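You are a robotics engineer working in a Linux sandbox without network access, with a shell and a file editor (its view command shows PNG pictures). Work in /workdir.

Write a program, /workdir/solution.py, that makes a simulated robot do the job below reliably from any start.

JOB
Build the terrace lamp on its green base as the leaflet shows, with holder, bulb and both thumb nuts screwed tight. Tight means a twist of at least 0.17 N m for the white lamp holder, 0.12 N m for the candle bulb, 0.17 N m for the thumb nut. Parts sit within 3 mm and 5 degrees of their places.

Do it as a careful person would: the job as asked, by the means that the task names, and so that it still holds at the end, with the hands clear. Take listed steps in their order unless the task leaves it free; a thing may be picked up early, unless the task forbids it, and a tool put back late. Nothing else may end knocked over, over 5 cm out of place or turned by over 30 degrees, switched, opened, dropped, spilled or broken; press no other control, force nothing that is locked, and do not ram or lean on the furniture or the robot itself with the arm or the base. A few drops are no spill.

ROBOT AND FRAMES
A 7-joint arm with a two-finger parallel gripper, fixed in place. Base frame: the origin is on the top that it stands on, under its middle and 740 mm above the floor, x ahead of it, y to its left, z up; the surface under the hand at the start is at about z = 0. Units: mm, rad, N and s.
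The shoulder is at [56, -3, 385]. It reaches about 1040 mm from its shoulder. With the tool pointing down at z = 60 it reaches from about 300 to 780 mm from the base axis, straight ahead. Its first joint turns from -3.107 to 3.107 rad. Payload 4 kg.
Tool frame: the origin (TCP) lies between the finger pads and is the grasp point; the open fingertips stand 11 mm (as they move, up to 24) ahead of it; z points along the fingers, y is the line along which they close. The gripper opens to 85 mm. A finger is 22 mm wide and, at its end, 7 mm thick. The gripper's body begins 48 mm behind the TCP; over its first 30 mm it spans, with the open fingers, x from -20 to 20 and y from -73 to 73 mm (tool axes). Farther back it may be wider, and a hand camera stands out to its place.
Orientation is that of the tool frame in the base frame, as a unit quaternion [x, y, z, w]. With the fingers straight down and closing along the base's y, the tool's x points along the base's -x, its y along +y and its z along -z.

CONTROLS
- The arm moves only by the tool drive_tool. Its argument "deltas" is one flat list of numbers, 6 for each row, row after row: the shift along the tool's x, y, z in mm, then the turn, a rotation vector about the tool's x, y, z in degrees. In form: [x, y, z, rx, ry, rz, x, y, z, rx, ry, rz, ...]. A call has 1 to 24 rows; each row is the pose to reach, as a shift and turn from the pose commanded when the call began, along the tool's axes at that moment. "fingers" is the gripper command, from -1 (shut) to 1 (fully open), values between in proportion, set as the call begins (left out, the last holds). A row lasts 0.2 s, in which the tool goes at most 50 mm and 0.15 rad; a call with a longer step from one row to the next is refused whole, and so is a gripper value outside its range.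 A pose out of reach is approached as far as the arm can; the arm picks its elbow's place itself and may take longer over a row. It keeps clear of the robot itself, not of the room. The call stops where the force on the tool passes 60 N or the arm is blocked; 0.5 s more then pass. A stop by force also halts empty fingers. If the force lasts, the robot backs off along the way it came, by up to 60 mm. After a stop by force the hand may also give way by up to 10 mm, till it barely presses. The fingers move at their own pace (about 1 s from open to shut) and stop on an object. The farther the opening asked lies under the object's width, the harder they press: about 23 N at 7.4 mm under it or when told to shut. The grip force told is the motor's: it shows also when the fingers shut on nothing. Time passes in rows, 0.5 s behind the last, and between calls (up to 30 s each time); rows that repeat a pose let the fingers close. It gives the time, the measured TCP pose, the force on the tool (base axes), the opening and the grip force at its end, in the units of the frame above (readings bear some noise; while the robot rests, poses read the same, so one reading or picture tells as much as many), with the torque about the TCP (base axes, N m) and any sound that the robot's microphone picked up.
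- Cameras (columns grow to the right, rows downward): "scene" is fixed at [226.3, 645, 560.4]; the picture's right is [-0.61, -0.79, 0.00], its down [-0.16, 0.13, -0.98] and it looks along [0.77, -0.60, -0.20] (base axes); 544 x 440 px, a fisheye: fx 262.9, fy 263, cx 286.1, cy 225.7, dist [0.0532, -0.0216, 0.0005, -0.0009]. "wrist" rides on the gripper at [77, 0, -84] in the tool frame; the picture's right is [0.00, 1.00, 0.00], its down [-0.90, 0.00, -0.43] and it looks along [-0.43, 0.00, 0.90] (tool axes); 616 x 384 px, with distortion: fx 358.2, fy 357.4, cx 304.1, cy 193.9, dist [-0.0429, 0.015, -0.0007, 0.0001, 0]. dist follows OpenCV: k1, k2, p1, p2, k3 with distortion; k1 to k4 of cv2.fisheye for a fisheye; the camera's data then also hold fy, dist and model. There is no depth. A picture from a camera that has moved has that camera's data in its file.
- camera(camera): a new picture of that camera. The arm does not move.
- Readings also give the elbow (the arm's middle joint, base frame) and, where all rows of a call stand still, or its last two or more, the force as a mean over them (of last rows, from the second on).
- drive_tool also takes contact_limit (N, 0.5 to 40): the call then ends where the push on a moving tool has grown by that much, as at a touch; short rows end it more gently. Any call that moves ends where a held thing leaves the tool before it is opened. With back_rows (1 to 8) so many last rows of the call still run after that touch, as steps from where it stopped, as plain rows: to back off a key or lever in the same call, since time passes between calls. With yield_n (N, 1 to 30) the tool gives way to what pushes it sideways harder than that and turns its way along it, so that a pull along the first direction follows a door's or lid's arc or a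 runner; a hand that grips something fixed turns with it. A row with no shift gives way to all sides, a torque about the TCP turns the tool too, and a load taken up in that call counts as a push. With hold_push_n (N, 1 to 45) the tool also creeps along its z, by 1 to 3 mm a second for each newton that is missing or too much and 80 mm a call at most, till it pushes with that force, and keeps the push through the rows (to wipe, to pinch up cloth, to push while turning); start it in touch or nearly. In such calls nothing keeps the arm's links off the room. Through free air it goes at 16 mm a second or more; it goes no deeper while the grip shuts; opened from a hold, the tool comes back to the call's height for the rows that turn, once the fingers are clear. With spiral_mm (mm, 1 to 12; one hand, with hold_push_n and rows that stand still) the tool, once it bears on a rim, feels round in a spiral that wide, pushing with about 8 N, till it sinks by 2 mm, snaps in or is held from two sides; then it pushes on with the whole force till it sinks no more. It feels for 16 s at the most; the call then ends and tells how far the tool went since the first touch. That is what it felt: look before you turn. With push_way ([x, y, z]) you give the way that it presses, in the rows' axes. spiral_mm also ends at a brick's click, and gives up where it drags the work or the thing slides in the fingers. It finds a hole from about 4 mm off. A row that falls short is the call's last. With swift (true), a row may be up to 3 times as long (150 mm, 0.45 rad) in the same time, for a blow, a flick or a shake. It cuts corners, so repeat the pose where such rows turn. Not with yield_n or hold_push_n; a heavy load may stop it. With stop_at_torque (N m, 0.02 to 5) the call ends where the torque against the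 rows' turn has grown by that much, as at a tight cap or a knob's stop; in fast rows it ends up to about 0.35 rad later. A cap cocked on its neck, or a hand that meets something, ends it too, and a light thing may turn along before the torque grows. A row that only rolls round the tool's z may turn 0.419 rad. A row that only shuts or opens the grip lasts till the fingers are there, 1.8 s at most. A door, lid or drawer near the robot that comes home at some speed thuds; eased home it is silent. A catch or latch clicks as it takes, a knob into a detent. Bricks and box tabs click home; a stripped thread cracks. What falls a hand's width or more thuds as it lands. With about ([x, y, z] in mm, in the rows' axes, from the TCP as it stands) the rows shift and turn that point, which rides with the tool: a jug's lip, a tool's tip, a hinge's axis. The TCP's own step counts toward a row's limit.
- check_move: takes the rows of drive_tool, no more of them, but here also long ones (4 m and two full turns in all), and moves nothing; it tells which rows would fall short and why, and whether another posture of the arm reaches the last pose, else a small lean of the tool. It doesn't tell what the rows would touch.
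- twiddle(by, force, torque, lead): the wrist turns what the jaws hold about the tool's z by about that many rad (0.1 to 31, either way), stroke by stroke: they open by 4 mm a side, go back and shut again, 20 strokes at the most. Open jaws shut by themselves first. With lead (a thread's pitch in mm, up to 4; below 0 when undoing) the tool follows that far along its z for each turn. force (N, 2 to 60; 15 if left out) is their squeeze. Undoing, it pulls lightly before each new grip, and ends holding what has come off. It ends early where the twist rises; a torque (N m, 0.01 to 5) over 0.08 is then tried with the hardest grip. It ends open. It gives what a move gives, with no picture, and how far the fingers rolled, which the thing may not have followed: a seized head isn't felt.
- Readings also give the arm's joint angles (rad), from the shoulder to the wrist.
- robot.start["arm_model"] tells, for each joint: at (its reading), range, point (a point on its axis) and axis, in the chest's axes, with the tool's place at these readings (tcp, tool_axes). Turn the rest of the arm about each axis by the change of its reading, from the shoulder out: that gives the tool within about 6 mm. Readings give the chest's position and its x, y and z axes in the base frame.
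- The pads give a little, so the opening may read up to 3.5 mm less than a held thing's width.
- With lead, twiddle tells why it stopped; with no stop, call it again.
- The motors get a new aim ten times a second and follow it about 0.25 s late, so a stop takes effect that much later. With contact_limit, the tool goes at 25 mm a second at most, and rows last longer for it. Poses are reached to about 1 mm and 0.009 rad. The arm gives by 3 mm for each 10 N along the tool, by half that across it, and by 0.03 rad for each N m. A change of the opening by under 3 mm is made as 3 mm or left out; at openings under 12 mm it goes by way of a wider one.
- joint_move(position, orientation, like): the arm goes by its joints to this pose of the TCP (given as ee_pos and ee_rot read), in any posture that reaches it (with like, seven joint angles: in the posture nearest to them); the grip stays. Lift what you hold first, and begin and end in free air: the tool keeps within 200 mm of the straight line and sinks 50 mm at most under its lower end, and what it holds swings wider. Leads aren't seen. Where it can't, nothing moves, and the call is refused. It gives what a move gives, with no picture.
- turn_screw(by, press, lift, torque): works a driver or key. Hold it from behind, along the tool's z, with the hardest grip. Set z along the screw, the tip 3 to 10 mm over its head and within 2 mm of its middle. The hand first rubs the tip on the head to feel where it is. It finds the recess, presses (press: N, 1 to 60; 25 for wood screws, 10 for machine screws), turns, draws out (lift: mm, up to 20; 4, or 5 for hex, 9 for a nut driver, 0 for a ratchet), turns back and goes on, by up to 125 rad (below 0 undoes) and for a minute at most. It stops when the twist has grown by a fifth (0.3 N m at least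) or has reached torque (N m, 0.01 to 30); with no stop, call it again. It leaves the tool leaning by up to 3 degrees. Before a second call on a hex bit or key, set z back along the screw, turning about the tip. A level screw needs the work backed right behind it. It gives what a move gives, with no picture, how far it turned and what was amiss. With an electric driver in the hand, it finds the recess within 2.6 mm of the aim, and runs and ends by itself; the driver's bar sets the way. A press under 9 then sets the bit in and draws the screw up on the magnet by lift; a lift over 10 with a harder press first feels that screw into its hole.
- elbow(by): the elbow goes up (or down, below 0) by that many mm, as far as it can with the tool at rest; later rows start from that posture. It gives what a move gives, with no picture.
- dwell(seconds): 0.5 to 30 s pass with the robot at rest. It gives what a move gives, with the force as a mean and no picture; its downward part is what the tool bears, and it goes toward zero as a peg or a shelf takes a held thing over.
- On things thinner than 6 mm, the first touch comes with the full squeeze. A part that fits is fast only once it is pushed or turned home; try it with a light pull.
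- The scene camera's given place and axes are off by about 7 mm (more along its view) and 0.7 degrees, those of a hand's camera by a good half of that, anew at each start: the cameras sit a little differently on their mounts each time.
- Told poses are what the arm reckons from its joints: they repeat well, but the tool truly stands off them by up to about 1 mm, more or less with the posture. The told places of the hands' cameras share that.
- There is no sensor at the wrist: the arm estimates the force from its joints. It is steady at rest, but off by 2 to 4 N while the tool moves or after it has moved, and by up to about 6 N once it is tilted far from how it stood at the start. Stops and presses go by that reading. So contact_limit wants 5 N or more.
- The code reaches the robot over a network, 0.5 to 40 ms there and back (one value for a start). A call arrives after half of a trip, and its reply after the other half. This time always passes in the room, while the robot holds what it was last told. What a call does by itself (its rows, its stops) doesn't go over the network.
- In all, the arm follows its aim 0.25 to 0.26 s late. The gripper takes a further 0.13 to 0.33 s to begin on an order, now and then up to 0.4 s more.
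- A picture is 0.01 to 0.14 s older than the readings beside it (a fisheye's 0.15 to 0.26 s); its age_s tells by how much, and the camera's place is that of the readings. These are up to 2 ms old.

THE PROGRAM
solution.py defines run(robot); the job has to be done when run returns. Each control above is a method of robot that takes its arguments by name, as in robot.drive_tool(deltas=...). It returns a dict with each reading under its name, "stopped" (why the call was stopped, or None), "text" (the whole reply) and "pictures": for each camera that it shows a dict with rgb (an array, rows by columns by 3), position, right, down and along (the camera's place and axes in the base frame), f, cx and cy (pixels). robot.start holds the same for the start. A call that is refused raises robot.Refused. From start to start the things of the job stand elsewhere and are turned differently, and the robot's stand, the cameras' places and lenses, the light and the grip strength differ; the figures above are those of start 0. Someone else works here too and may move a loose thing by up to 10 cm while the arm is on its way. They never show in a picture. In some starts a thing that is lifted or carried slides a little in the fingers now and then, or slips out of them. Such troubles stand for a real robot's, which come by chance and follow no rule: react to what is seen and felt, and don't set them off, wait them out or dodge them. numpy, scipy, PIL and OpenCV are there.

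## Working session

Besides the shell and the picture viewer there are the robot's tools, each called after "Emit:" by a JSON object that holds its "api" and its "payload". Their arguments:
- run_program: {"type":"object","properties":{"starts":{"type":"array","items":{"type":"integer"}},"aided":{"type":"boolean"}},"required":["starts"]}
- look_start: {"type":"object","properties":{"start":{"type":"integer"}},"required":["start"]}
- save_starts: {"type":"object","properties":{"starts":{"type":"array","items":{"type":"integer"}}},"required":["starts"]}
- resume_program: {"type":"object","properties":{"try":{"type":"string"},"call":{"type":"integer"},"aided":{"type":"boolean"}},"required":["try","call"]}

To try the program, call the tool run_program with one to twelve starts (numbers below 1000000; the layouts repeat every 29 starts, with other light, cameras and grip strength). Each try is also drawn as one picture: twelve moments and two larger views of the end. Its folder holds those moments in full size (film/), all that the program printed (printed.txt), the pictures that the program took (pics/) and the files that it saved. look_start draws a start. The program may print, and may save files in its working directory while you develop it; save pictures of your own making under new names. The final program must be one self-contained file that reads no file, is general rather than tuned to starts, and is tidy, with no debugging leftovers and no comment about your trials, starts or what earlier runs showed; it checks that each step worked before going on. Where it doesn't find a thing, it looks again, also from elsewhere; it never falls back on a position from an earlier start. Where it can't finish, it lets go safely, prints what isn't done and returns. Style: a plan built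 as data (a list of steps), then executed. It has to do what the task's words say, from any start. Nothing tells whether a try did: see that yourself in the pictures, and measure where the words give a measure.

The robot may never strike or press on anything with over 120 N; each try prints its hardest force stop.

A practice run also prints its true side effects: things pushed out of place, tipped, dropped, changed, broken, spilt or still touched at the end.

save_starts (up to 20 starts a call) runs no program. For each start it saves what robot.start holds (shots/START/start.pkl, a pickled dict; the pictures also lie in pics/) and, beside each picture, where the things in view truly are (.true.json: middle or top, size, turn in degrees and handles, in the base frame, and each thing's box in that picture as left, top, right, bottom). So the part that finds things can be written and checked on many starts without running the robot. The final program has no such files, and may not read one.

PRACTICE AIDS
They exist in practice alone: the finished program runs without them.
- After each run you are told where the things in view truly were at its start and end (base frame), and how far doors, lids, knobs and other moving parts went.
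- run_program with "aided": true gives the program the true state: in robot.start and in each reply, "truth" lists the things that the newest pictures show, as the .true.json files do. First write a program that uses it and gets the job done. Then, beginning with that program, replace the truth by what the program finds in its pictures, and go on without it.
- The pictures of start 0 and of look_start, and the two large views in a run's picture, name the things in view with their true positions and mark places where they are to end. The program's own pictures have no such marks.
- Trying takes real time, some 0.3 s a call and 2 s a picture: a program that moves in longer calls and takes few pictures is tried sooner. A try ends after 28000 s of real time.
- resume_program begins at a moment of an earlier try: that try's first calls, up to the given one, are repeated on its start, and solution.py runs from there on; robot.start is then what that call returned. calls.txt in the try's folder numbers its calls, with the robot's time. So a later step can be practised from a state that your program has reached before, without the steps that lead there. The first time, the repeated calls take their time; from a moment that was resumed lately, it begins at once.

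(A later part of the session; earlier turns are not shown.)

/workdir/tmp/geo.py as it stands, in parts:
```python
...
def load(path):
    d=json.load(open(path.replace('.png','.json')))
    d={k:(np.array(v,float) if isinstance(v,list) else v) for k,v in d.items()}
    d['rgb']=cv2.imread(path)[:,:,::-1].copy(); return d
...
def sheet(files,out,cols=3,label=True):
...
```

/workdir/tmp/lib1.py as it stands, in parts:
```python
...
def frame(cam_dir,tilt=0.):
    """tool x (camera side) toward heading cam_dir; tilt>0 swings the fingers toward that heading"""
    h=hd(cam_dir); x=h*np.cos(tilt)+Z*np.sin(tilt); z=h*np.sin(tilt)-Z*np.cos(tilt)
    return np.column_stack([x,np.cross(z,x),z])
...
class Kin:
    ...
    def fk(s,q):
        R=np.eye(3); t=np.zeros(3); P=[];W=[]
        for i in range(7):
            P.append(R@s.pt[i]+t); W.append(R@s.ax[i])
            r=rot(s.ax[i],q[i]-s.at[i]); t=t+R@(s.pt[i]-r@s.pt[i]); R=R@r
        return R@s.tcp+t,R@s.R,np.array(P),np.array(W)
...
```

View /workdir/tmp/a.png

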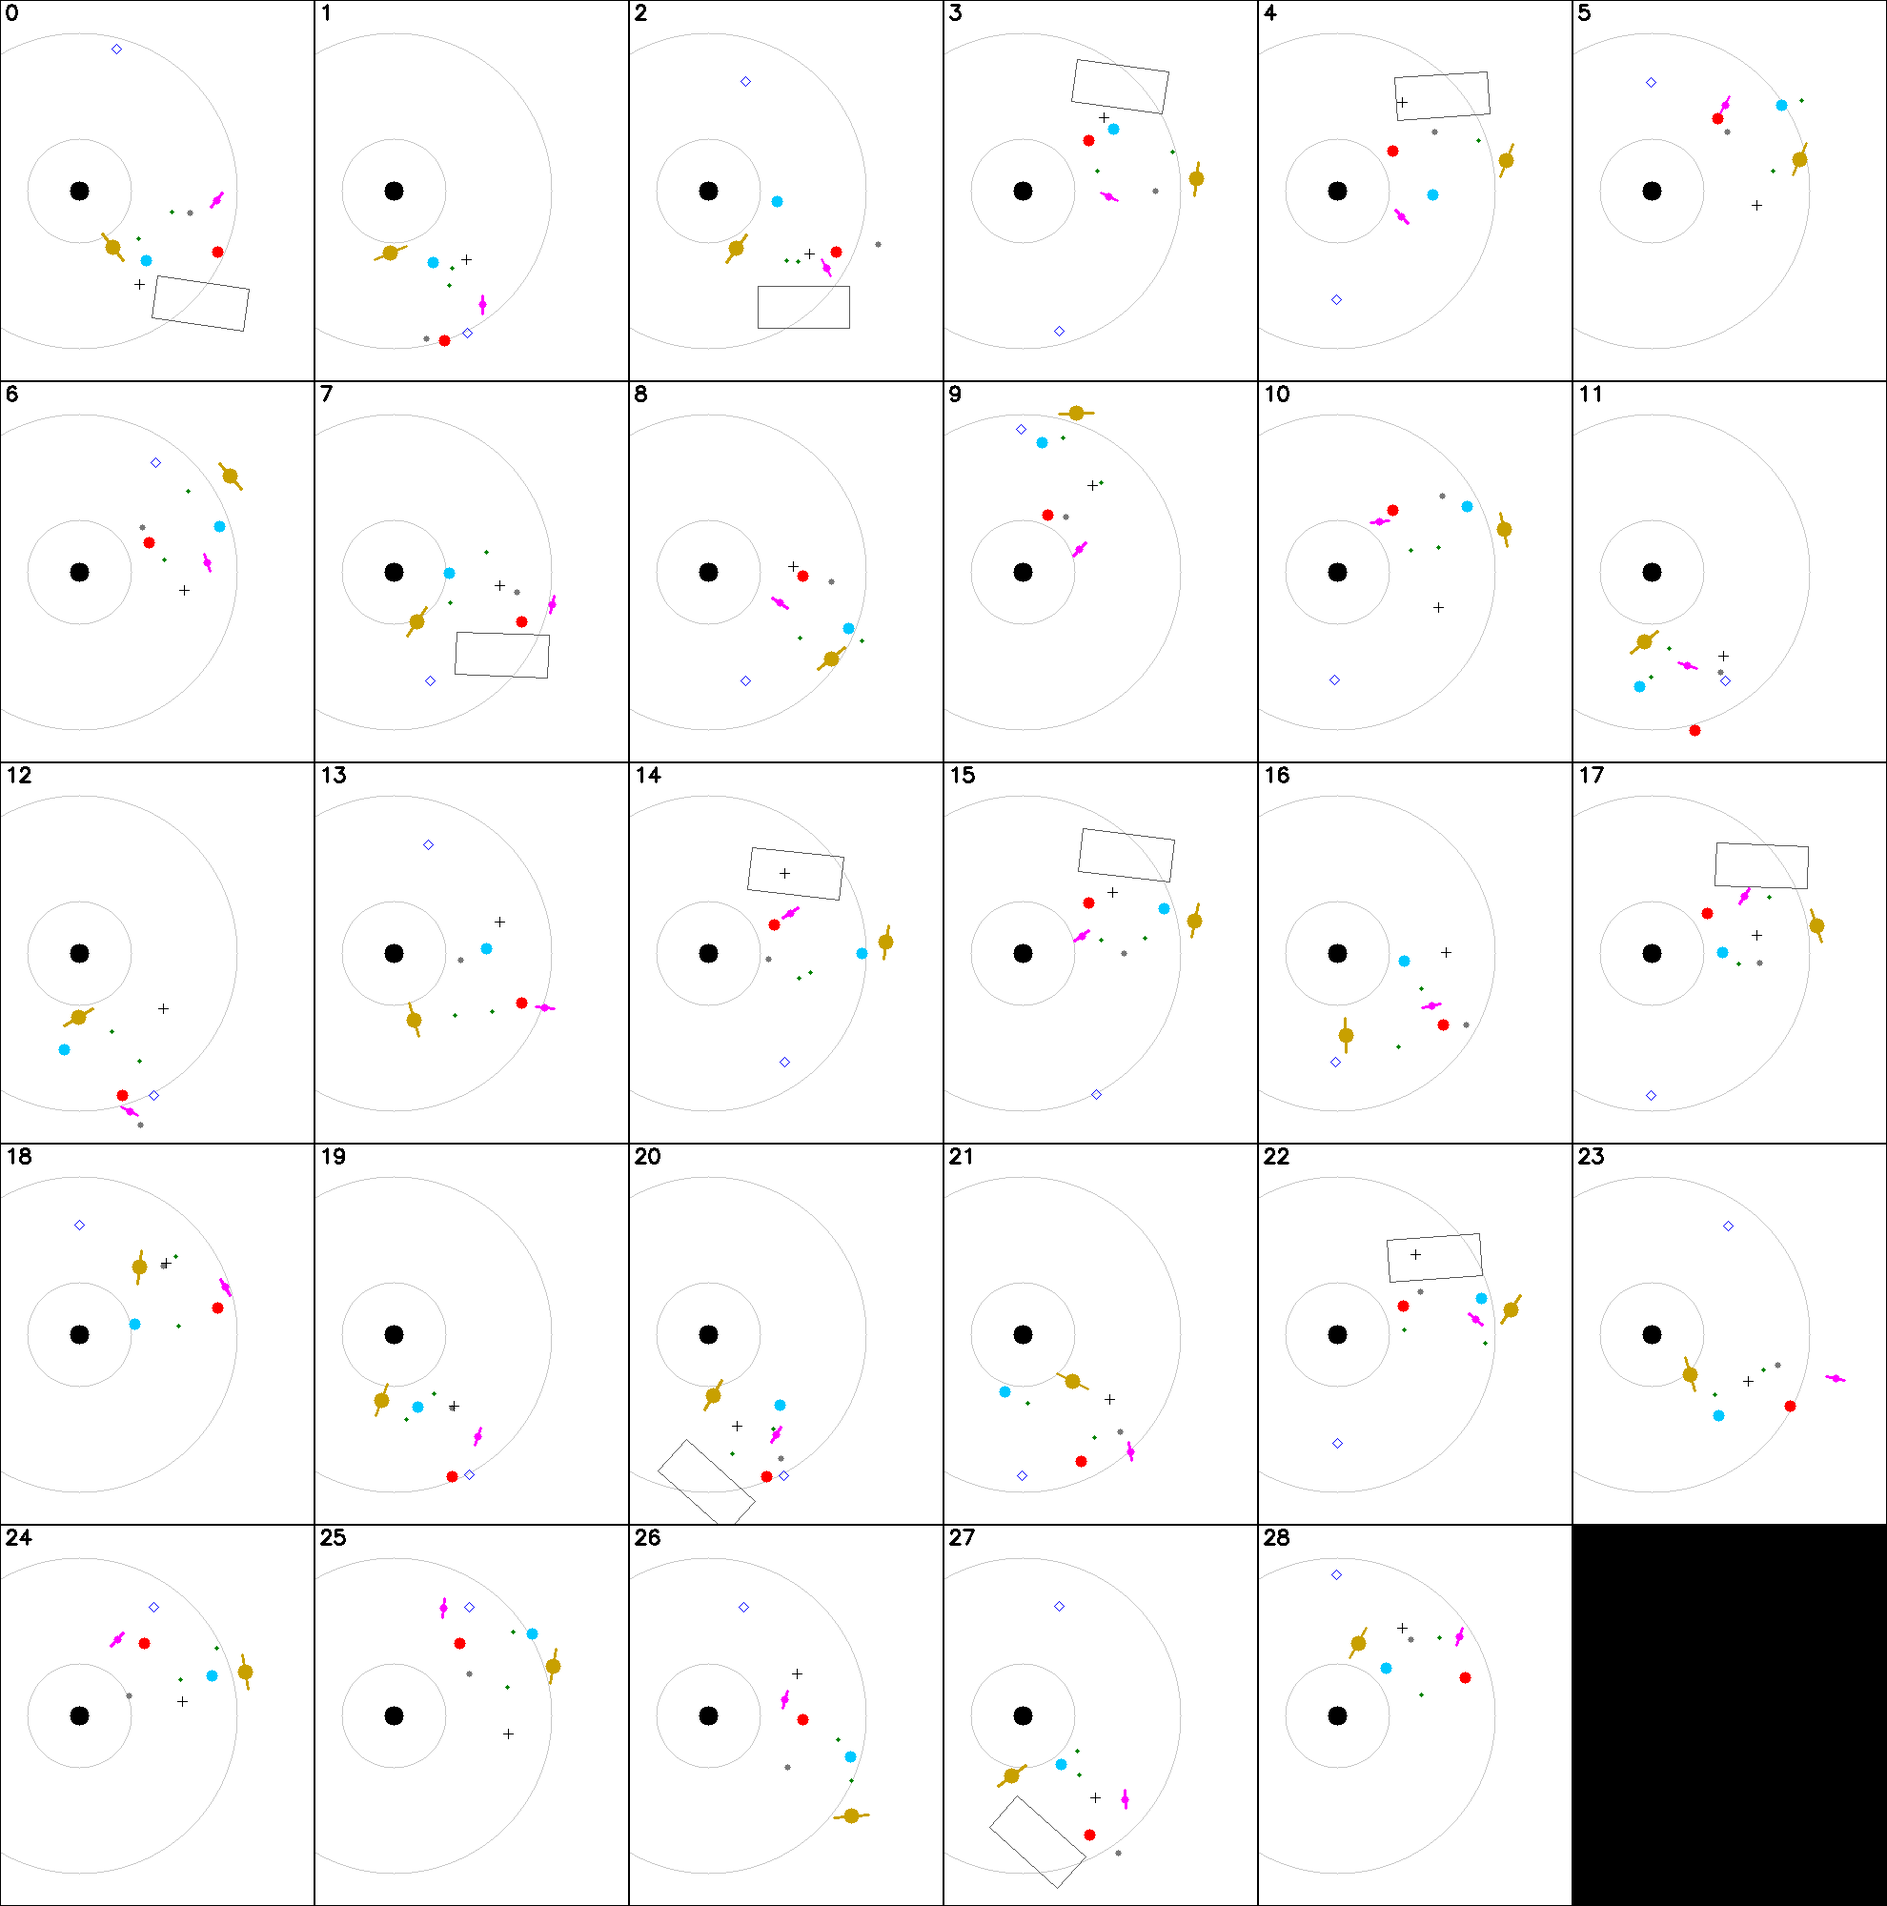

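View /workdir/tmp/ov_scene_0.png

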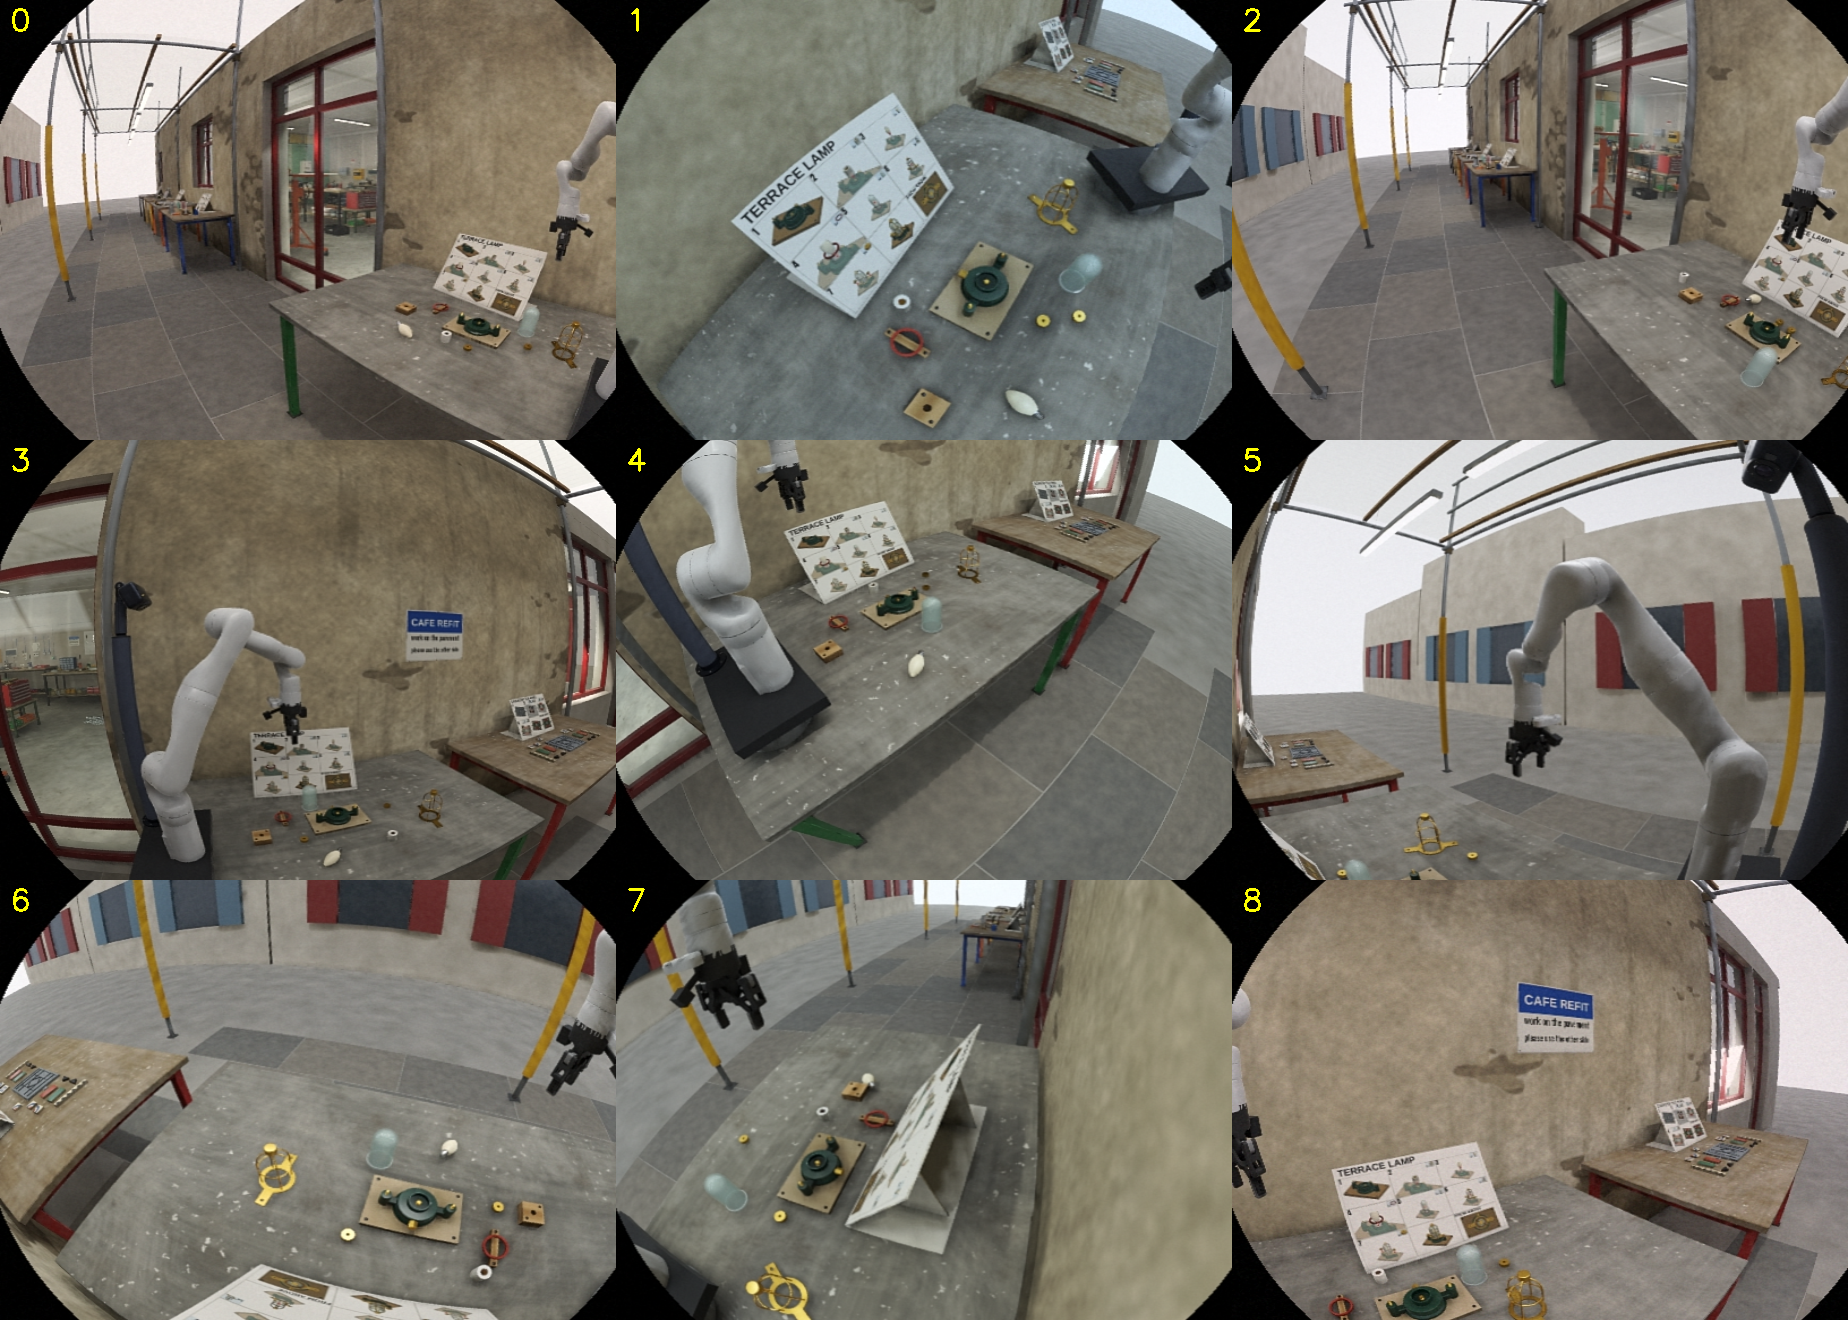

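```bash
cd /workdir; python - <<'E'
import sys; sys.path.insert(0,'tmp')
from geo import *
ims=[]
for s in range(29):
    im=cv2.imread(glob.glob(f'shots/{s}/pics/*wrist.png')[0]); im=cv2.resize(im,None,fx=.62,fy=.62,interpolation=cv2.INTER_AREA); cv2.putText(im,str(s),(5,20),0,.7,(0,255,255),2); ims.append(im)
sheet(ims,'tmp/a.png',5)
E
```

```text
(no output)
```

View /workdir/tmp/a.png

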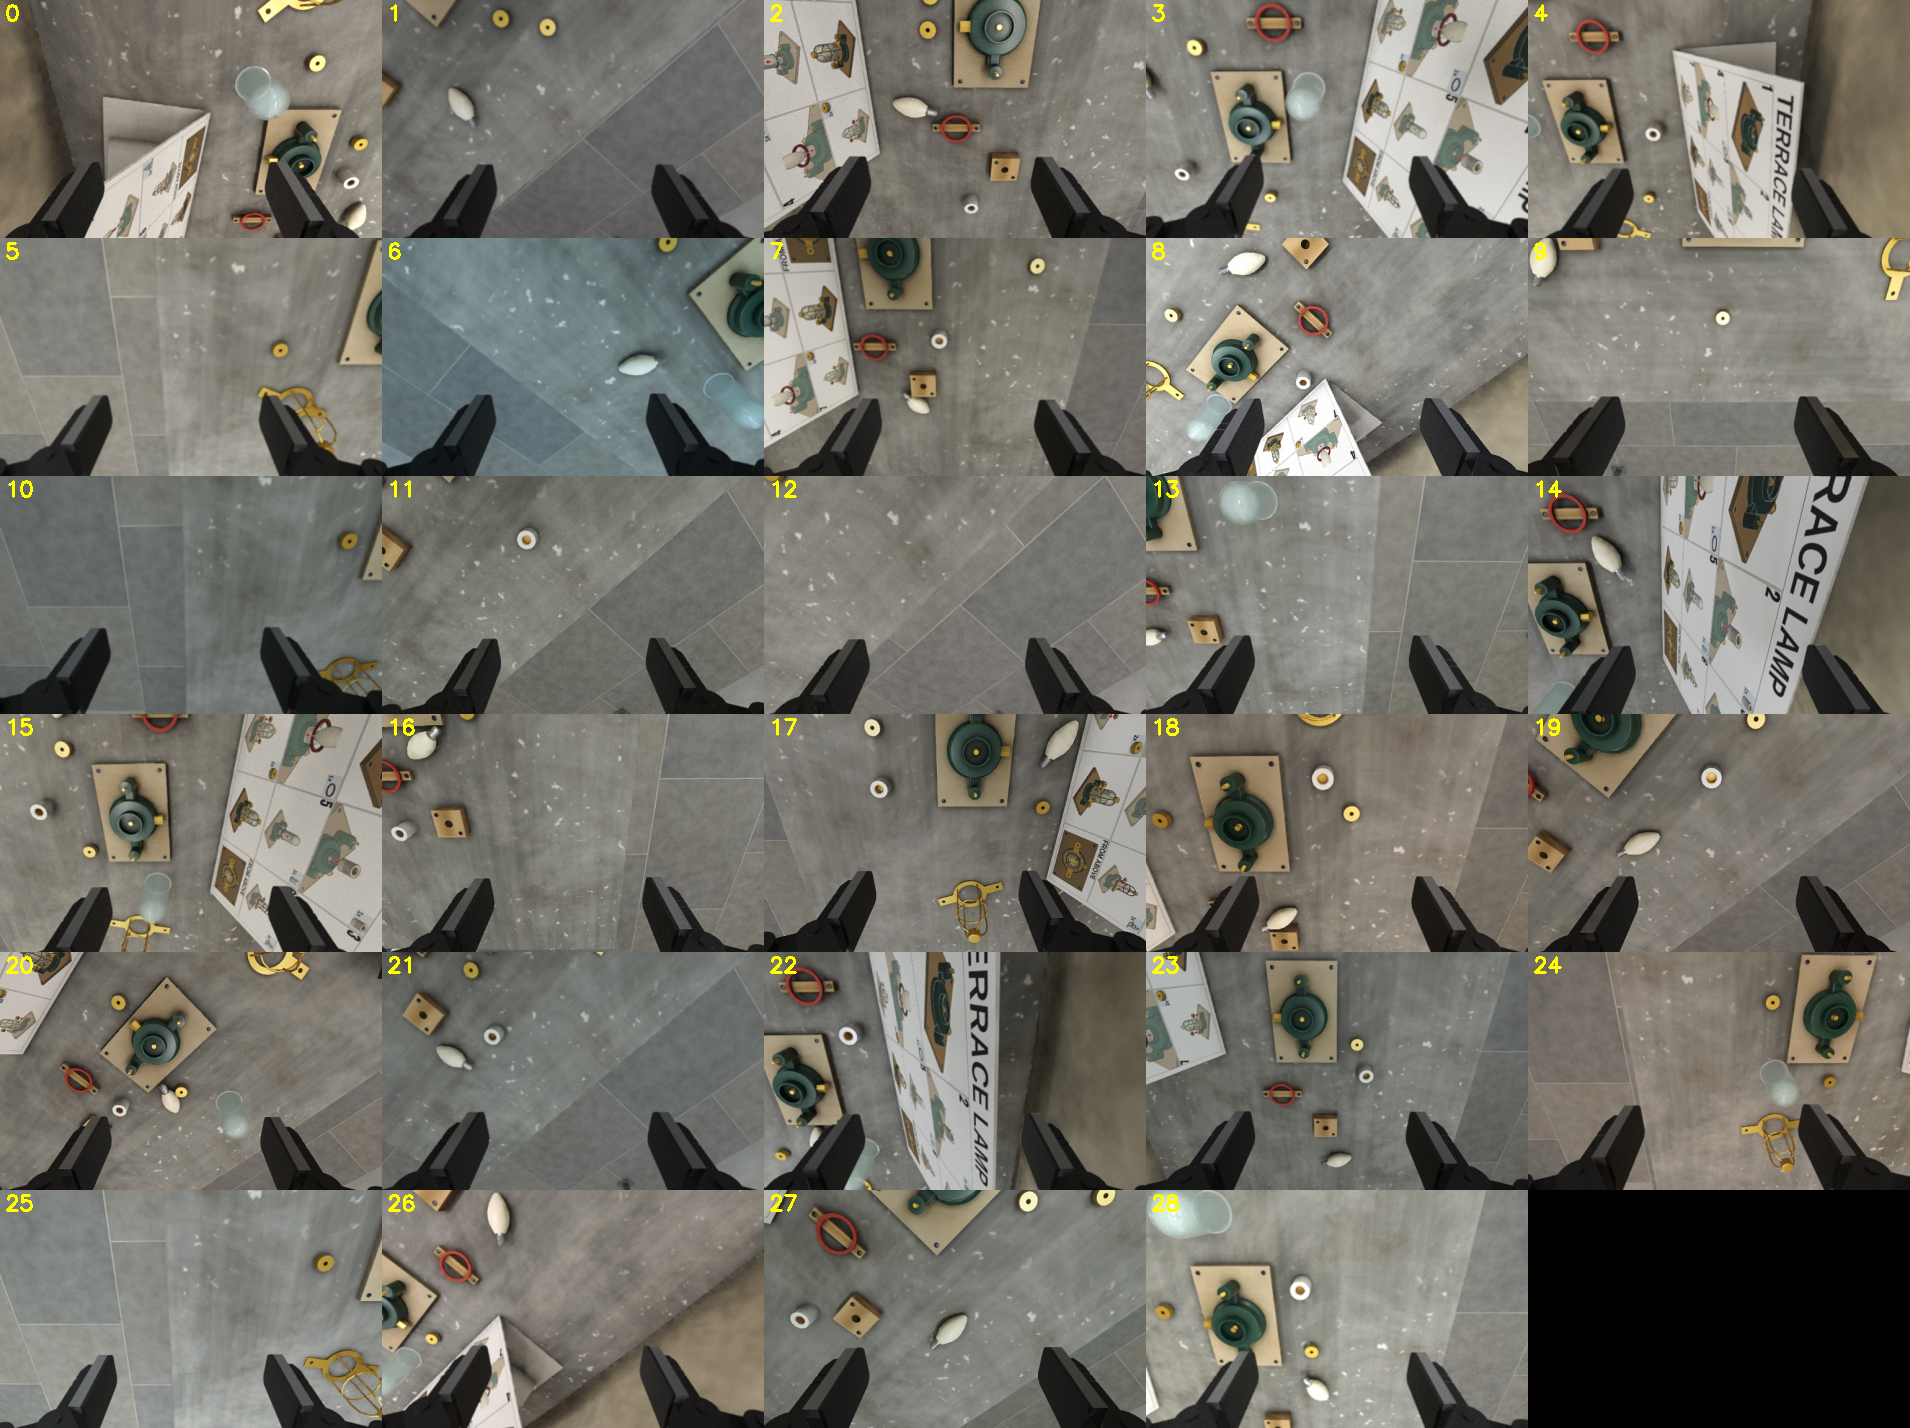

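```bash
cd /workdir; python - <<'E'
import pickle,sys
exec(open('tmp/lib1.py').read())
for s in (0,5,9,17):
    st=pickle.load(open(f'shots/{s}/start.pkl','rb')); k=Kin(st)
    p,R,P,W=k.fk(np.zeros(7)); print(s,p,R.ravel()); print(np.c_[P,W]); 
    print(st['chest position'],np.array(st['ee_pos'])-k.tcp, np.array(st['joint angles']))
print({k:(v if k!='rgb' else v.shape) for k,v in st['pictures']['wrist'].items()})
print(st.keys())
for s in range(29):
    st=pickle.load(open(f'shots/{s}/start.pkl','rb')); c=st['pictures']['wrist']; R=Rot.from_quat(st['ee_rot']).as_matrix()
    if s%5==0: print(R.T@(np.array(c['position'])-st['ee_pos']),np.round(R.T@c['along'],4).tolist(),c['f'],c['fy'],c['cx'],c['cy'],c['dist'],st['arm_model']['point'][0],st['chest position'])
E
```

```text
0 [  59.79    1.33 1429.38] [-1. -0.  0.  0. -1.  0.  0.  0.  1.]
[[  59.8     0.    256.5     0.      0.      1.  ]
 [  59.78   -5.33  384.8     0.      1.      0.  ]
 [  59.82  -11.76  595.28   -0.      0.     -1.  ]
 [  59.81   -5.34  805.55   -0.      1.     -0.  ]
 [  59.79    1.01 1013.97   -0.     -0.     -1.  ]
 [  59.81    1.2  1119.88   -0.      1.      0.  ]
 [  59.76    1.35 1287.38   -0.     -0.     -1.  ]]
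[-0.2, -0.0, 384.8] [ 0.1  0.1 -0.2] [-0.97  0.57  0.07  1.46 -0.04  1.11 -2.1 ]
5 [  59.72    1.42 1429.62] [-1. -0.  0.  0. -1.  0.  0.  0.  1.]
[[  59.8    -0.11  256.7     0.      0.      1.  ]
 [  59.8    -5.52  385.      0.      1.      0.  ]
 [  59.78  -11.83  595.42   -0.     -0.     -1.  ]
 [  59.8    -5.47  805.74    0.      1.     -0.  ]
 [  59.74    0.87 1014.14   -0.     -0.     -1.  ]
 [  59.8     1.13 1120.12    0.      1.     -0.  ]
 [  59.79    1.33 1287.52   -0.     -0.     -1.  ]]
[-0.2, -0.1, 385.0] [ 0.11  0.11 -0.2 ] [ 0.34  0.62  0.78  1.6  -0.47  1.12 -2.58]
9 [  60.04    1.44 1429.29] [-1.  0. -0. -0. -1. -0. -0. -0.  1.]
[[  60.1     0.    256.3     0.      0.      1.  ]
 [  60.11   -5.33  384.6    -0.      1.      0.  ]
 [  60.09  -11.69  595.     -0.      0.     -1.  ]
 [  60.06   -5.41  805.39   -0.      1.     -0.  ]
 [  60.09    1.02 1013.88    0.      0.     -1.  ]
 [  60.09    1.21 1119.79   -0.      1.     -0.  ]
 [  60.06    1.39 1287.19    0.      0.     -1.  ]]
[0.1, -0.0, 384.6] [-0.2  0.   0.2] [ 0.97  0.51  0.13  1.39 -0.07  1.25  2.31]
17 [  59.91    1.49 1429.43] [-1. -0.  0.  0. -1.  0.  0.  0.  1.]
[[  60.      0.09  256.5     0.      0.      1.  ]
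 [  60.02   -5.24  384.8     0.      1.      0.  ]
 [  60.01  -11.68  595.25    0.     -0.     -1.  ]
 [  60.     -5.34  805.56    0.      1.     -0.  ]
 [  59.98    1.13 1013.97   -0.     -0.     -1.  ]
 [  59.96    1.27 1119.93    0.      1.     -0.  ]
 [  59.95    1.47 1287.43   -0.     -0.     -1.  ]]
[0.0, 0.1, 384.8] [-0.02 -0.09 -0.3 ] [-0.41  0.7  -1.02  1.48  0.61  1.3   2.47]
{'position': array([461.3,  79.6, 402.1]), 'right': array([-0.,  1.,  0.]), 'down': array([ 0.9 , -0.  ,  0.43]), 'along': array([ 0.43,  0.  , -0.9 ]), 'f': 358.2, 'cx': 304.1, 'cy': 193.9, 'fy': 357.4, 'dist': array([-0.04,  0.01, -0.  ,  0.  ,  0.  ]), 'model': 'radial', 'age_s': 0.09, 'rgb': (384, 616, 3)}
dict_keys(['stopped', 'text', 't', 'ee_pos', 'ee_rot', 'force', 'moment', 'width', 'grasp_force', 'joint angles', 'elbow', 'chest position', 'chest axes', 'pictures', 'arm_model'])
[ 76.67   0.05 -85.55] [-0.4309, -0.0006, 0.9024] 358.2 357.4 304.1 193.9 [-0.04  0.01 -0.    0.    0.  ] [60.0, 0.0, -128.3] [-0.2, -0.0, 384.8]
[ 77.    0.  -85.6] [-0.4308, 0.0009, 0.9024] 358.2 357.4 304.1 193.9 [-0.04  0.01 -0.    0.    0.  ] [60.0, 0.0, -128.3] [-0.2, -0.1, 385.0]
[ 76.96  -0.4  -85.31] [-0.4288, -0.0004, 0.9035] 358.2 357.4 304.1 193.9 [-0.04  0.01 -0.    0.    0.  ] [60.0, 0.0, -128.3] [0.0, 0.2, 384.9]
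[ 76.9   0.1 -85.1] [-0.4288, 0.0001, 0.9034] 358.2 357.4 304.1 193.9 [-0.04  0.01 -0.    0.    0.  ] [60.0, 0.0, -128.3] [0.1, 0.1, 384.7]
[ 76.9   0.  -85.5] [-0.429, 0.0002, 0.9033] 358.2 357.4 304.1 193.9 [-0.04  0.01 -0.    0.    0.  ] [60.0, 0.0, -128.3] [0.2, -0.1, 384.6]
[ 76.9   0.1 -85.6] [-0.4312, -0.0009, 0.9022] 358.2 357.4 304.1 193.9 [-0.04  0.01 -0.    0.    0.  ] [60.0, 0.0, -128.3] [0.0, 0.1, 384.8]
```

```bash
mkdir -p /workdir/tmp/src; cd /workdir/tmp/src; cat > a_geom.py <<'E'
"""Builds the terrace lamp on its green base.

Lengths are in mm and angles in rad. A pose is a 4 x 4 matrix in the robot's base frame.
Every part has its origin in the middle of its foot and its z along its axis.
"""
from dataclasses import dataclass, field
from itertools import product

import cv2
import numpy as np
from scipy.spatial.transform import Rotation

X, Y, Z = 0, 1, 2
rad = np.radians
inv = np.linalg.inv


class Trouble(Exception):
    """Something did not go as it should; the text says what."""


# ---------------------------------------------------------------- geometry

def shift(x=0.0, y=0.0, z=0.0):
    pose = np.eye(4)
    pose[:3, 3] = x, y, z
    return pose


def turn(axis, angle):
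    """The turn about X, Y or Z; an array of angles gives an array of poses."""
    pose = np.tile(np.eye(4), np.shape(angle) + (1, 1))
    a, b = (axis + 1) % 3, (axis + 2) % 3
    pose[..., a, a] = pose[..., b, b] = np.cos(angle)
    pose[..., b, a] = np.sin(angle)
    pose[..., a, b] = -np.sin(angle)
    return pose


def from_vector(vector):
    """The pose of a shift followed by a rotation vector."""
    pose = shift(*vector[:3])
    pose[:3, :3] = Rotation.from_rotvec(vector[3:]).as_matrix()
    return pose


def to_vector(pose):
    return np.r_[pose[:3, 3], Rotation.from_matrix(pose[:3, :3]).as_rotvec()]


def apply(pose, points):
    return points @ np.swapaxes(pose[..., :3, :3], -1, -2) + pose[..., None, :3, 3]


def moved_to(pose, position):
    pose = pose.copy()
    pose[..., :3, 3] = position
    return pose


def wrap(angle):
    return (angle + np.pi) % (2 * np.pi) - np.pi


def bearing(vector):
    return np.arctan2(vector[..., Y], vector[..., X])


def apart(a, b):
    return float(np.linalg.norm(a[:3, 3] - b[:3, 3]))


def slant(pose):
    """The angle between a pose's z and the vertical."""
    return float(np.arccos(np.clip(pose[Z, Z], -1, 1)))


def pointing(heading, lean):
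    """A hand that points down, its camera toward `heading`, its fingers swung that way by `lean`."""
    return turn(Z, heading) @ turn(Y, -lean) @ turn(X, np.pi)


def box_points(xs, ys, zs, spacing=1e9):
    """A grid of points through a box; its corners alone if no spacing is given."""
    axes = [np.linspace(a, b, int(np.ceil(abs(b - a) / spacing)) + 1) for a, b in (xs, ys, zs)]
    return np.array(list(product(*axes)))


def lathe(*profile, x=0.0, y=0.0, count=48):
    """Points on circles about an upright axis, from (height, radius) pairs."""
    angle = np.linspace(0, 2 * np.pi, count, endpoint=False)
    return np.concatenate([np.c_[x + r * np.cos(angle), y + r * np.sin(angle), np.full(count, h)]
                           for h, r in profile])


@dataclass(frozen=True)
class Solid:
    """An upright prism for keeping clear of: a rectangle of half sides `half`, grown by `radius`."""
    low: float
    high: float
    radius: float = 0.0
    half: tuple = (0.0, 0.0)
    centre: tuple = (0.0, 0.0)

    def distance(self, points):
        dx = np.abs(points[..., X] - self.centre[X]) - self.half[X]
        dy = np.abs(points[..., Y] - self.centre[Y]) - self.half[Y]
        side = np.hypot(np.maximum(dx, 0), np.maximum(dy, 0)) + np.minimum(np.maximum(dx, dy), 0) - self.radius
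        end = np.maximum(self.low - points[..., Z], points[..., Z] - self.high)
        return np.hypot(np.maximum(side, 0), np.maximum(end, 0)) + np.minimum(np.maximum(side, end), 0)

    def points(self):
        """Points on the surface."""
        heights = np.linspace(self.low, self.high, int((self.high - self.low) / 25) + 2)
        ring = lathe(*[(h, self.radius + 1e-6) for h in heights], count=12)
        ring[:, :2] += np.sign(ring[:, :2]) * self.half + self.centre
        return ring


# ---------------------------------------------------------------- the robot's shape

UPPER_ARM, FOREARM, WRIST_TO_TCP = 420.8, 314.3, 309.5
ELBOW_BEND = (0.30, 2.47)       # the range of joint 4 that leaves room for small moves
CAMERA = shift(77, 0, -85) @ turn(Y, rad(-25.4)) @ turn(Z, np.pi / 2)
FULL_OPENING = 85.0


def fingertip(opening):
    """How far the fingertips stand ahead of the TCP; they swing on 57 mm links."""
    return np.sqrt(57.15 ** 2 - (opening / 2 - 5) ** 2) - 32.7


def finger_boxes(opening):
    """The boxes that make up both fingers, each with the room to leave round it."""
    y, z = opening / 2, fingertip(opening)
    finger = [((-11, 11), (y, y + 7), (z - 37, z), 2.0),
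              ((-9, 9), (y + 7, y + 14.5), (z - 37, z - 8), 2.0),
              ((-19, 19), (y + 3, y + 22), (z - 50, z - 37), 4.0),
              ((-12, 12), (y + 20, y + 32), (-50, z - 45), 4.0)]
    return [(xs, (side * ys[0], side * ys[1]), zs, room) for side in (1, -1) for xs, ys, zs, room in finger]


def hand_points(opening):
    """Points all over the hand in the tool frame, and the room to leave round each."""
    body = [((-20, 20), (-70, 70), (-90, -50), 6.0),
            ((-58, -33), (-20, 20), (-122, -85), 8.0),
            ((65, 100), (-15, 15), (-120, -83), 8.0),
            ((37, 80), (-45, 45), (-165, -145), 10.0)]
    groups = [(box_points(*box[:3], spacing=11), box[3]) for box in finger_boxes(opening)]
    groups += [(box_points(*box[:3], spacing=20), box[3]) for box in body]
    groups.append((np.outer(np.arange(-120, -WRIST_TO_TCP - 20, -32), (0, 0, 1)), 56.0))
    return (np.concatenate([points for points, _ in groups]),
            np.concatenate([np.full(len(points), room) for points, room in groups]))


class Kinematics:
    """The arm as a planar chain with a spherical wrist."""

    def __init__(self, start):
        model = start['arm_model']
        points = np.array(model['point']) @ np.array(start['chest axes']) + start['chest position']
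        self.shoulder = np.r_[points[0, :2], points[1, Z]]
        self.limits = np.array(model['range'])

    def forward(self, joints):
        """The poses of the tool and the places of the wrist and the elbow."""
        q = np.moveaxis(np.asarray(joints), -1, 0)
        elbow = shift(*self.shoulder) @ turn(Z, q[0]) @ turn(Y, q[1]) @ shift(z=UPPER_ARM)
        wrist = elbow @ turn(Z, -q[2]) @ turn(Y, q[3]) @ shift(z=FOREARM)
        tool = wrist @ turn(Z, -q[4]) @ turn(Y, q[5]) @ shift(z=WRIST_TO_TCP) @ turn(Z, np.pi - q[6])
        return tool, wrist[..., :3, 3], elbow[..., :3, 3]

    def wrist_of(self, tool):
        """The wrist's place, seen from the shoulder."""
        return tool[..., :3, 3] - WRIST_TO_TCP * tool[..., :3, Z] - self.shoulder

    def inverse(self, tool):
        """The joint angles with the elbow up, and whether they are well inside their ranges."""
        wrist = self.wrist_of(tool)
        out, up = np.hypot(wrist[..., X], wrist[..., Y]), wrist[..., Z]
        cosine = (out ** 2 + up ** 2 - UPPER_ARM ** 2 - FOREARM ** 2) / (2 * UPPER_ARM * FOREARM)
        q1, q4 = bearing(wrist), np.arccos(np.clip(cosine, -1, 1))
        q2 = np.arctan2(out, up) - np.arctan2(FOREARM * np.sin(q4), UPPER_ARM + FOREARM * np.cos(q4))
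        rest = turn(Y, -q2 - q4) @ turn(Z, -q1) @ tool
        side = np.where(rest[..., X, Z] < 0, -1.0, 1.0)
        q5 = -bearing(rest[..., :3, Z] * side[..., None])
        q6 = side * np.arccos(np.clip(rest[..., Z, Z], -1, 1))
        q7 = wrap(np.pi - bearing((turn(Y, -q6) @ turn(Z, q5) @ rest)[..., :3, X]))
        joints = np.stack([q1, q2, np.zeros_like(q1), q4, q5, q6, q7], -1)
        inside = ((joints > self.limits[:, 0] + 0.05) & (joints < self.limits[:, 1] - 0.05)).all(-1)
        return joints, inside & (q4 > ELBOW_BEND[0]) & (q4 < ELBOW_BEND[1]) & (out > 150)

    def raised(self, tool, height):
        """The pose lifted by `height`, and drawn toward the robot if it would be out of reach."""
        tool = shift(z=height) @ tool
        wrist = self.wrist_of(tool)
        out = np.hypot(wrist[X], wrist[Y])
        excess = out - np.sqrt(max((UPPER_ARM + FOREARM - 25) ** 2 - wrist[Z] ** 2, 0))
        return shift(*(-max(excess, 0) * wrist[:2] / out)) @ tool

E
cd /workdir; python - <<'E'
exec(open('tmp/src/a_geom.py').read())
import pickle
np.set_printoptions(precision=2,suppress=True,linewidth=200)
for s in (0,5,17):
    st=pickle.load(open(f'shots/{s}/start.pkl','rb')); k=Kinematics(st)
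    T,w,e=k.forward(st['joint angles']); print(T[:3,3]-st['ee_pos'],e-st['elbow'],(Rotation.from_matrix(T[:3,:3])*Rotation.from_quat(st['ee_rot']).inv()).as_rotvec())
    q,ok=k.inverse(T); print(q,ok,np.abs(k.forward(q)[0]-T).max())
q=np.random.uniform(-1,1,(1000,7))*[1,1,0,.9,1.5,1.9,3]+[0,.5,0,1.4,0,0,0]; T=k.forward(q)[0]; r,ok=k.inverse(T); print(ok.mean(),np.abs(r-q)[ok].max())
print(CAMERA,len(hand_points(30)[0]),[fingertip(w) for w in (0,25,55,85)])
E
```

```text
[-1.98 -0.33  0.7 ] [4.25 3.21 0.1 ] [ 0. -0. -0.]
[-1.01  0.57  0.    1.46 -0.    1.11 -2.13] True 5.684341886080802e-14
[-7.9  -0.43  5.73] [-6.29  5.31  3.34] [-0. -0. -0.]
[-0.14  0.51  0.    1.6  -0.    1.03 -3.  ] True 5.684341886080802e-14
[ 9.78  1.24 -6.74] [ 7.31  6.89 -3.81] [ 0. -0.  0.]
[0.16 0.52 0.   1.48 0.   1.14 2.98] True 1.1368683772161603e-13
0.899 3.3877498963927306
[[  0.    -0.9   -0.43  77.  ]
 [  1.     0.     0.     0.  ]
 [  0.    -0.43   0.9  -85.  ]
 [  0.     0.     0.     1.  ]] 475 [np.float64(24.230857186590818), np.float64(23.955736691000673), np.float64(19.834488671728778), np.float64(10.426239112633041)]
```

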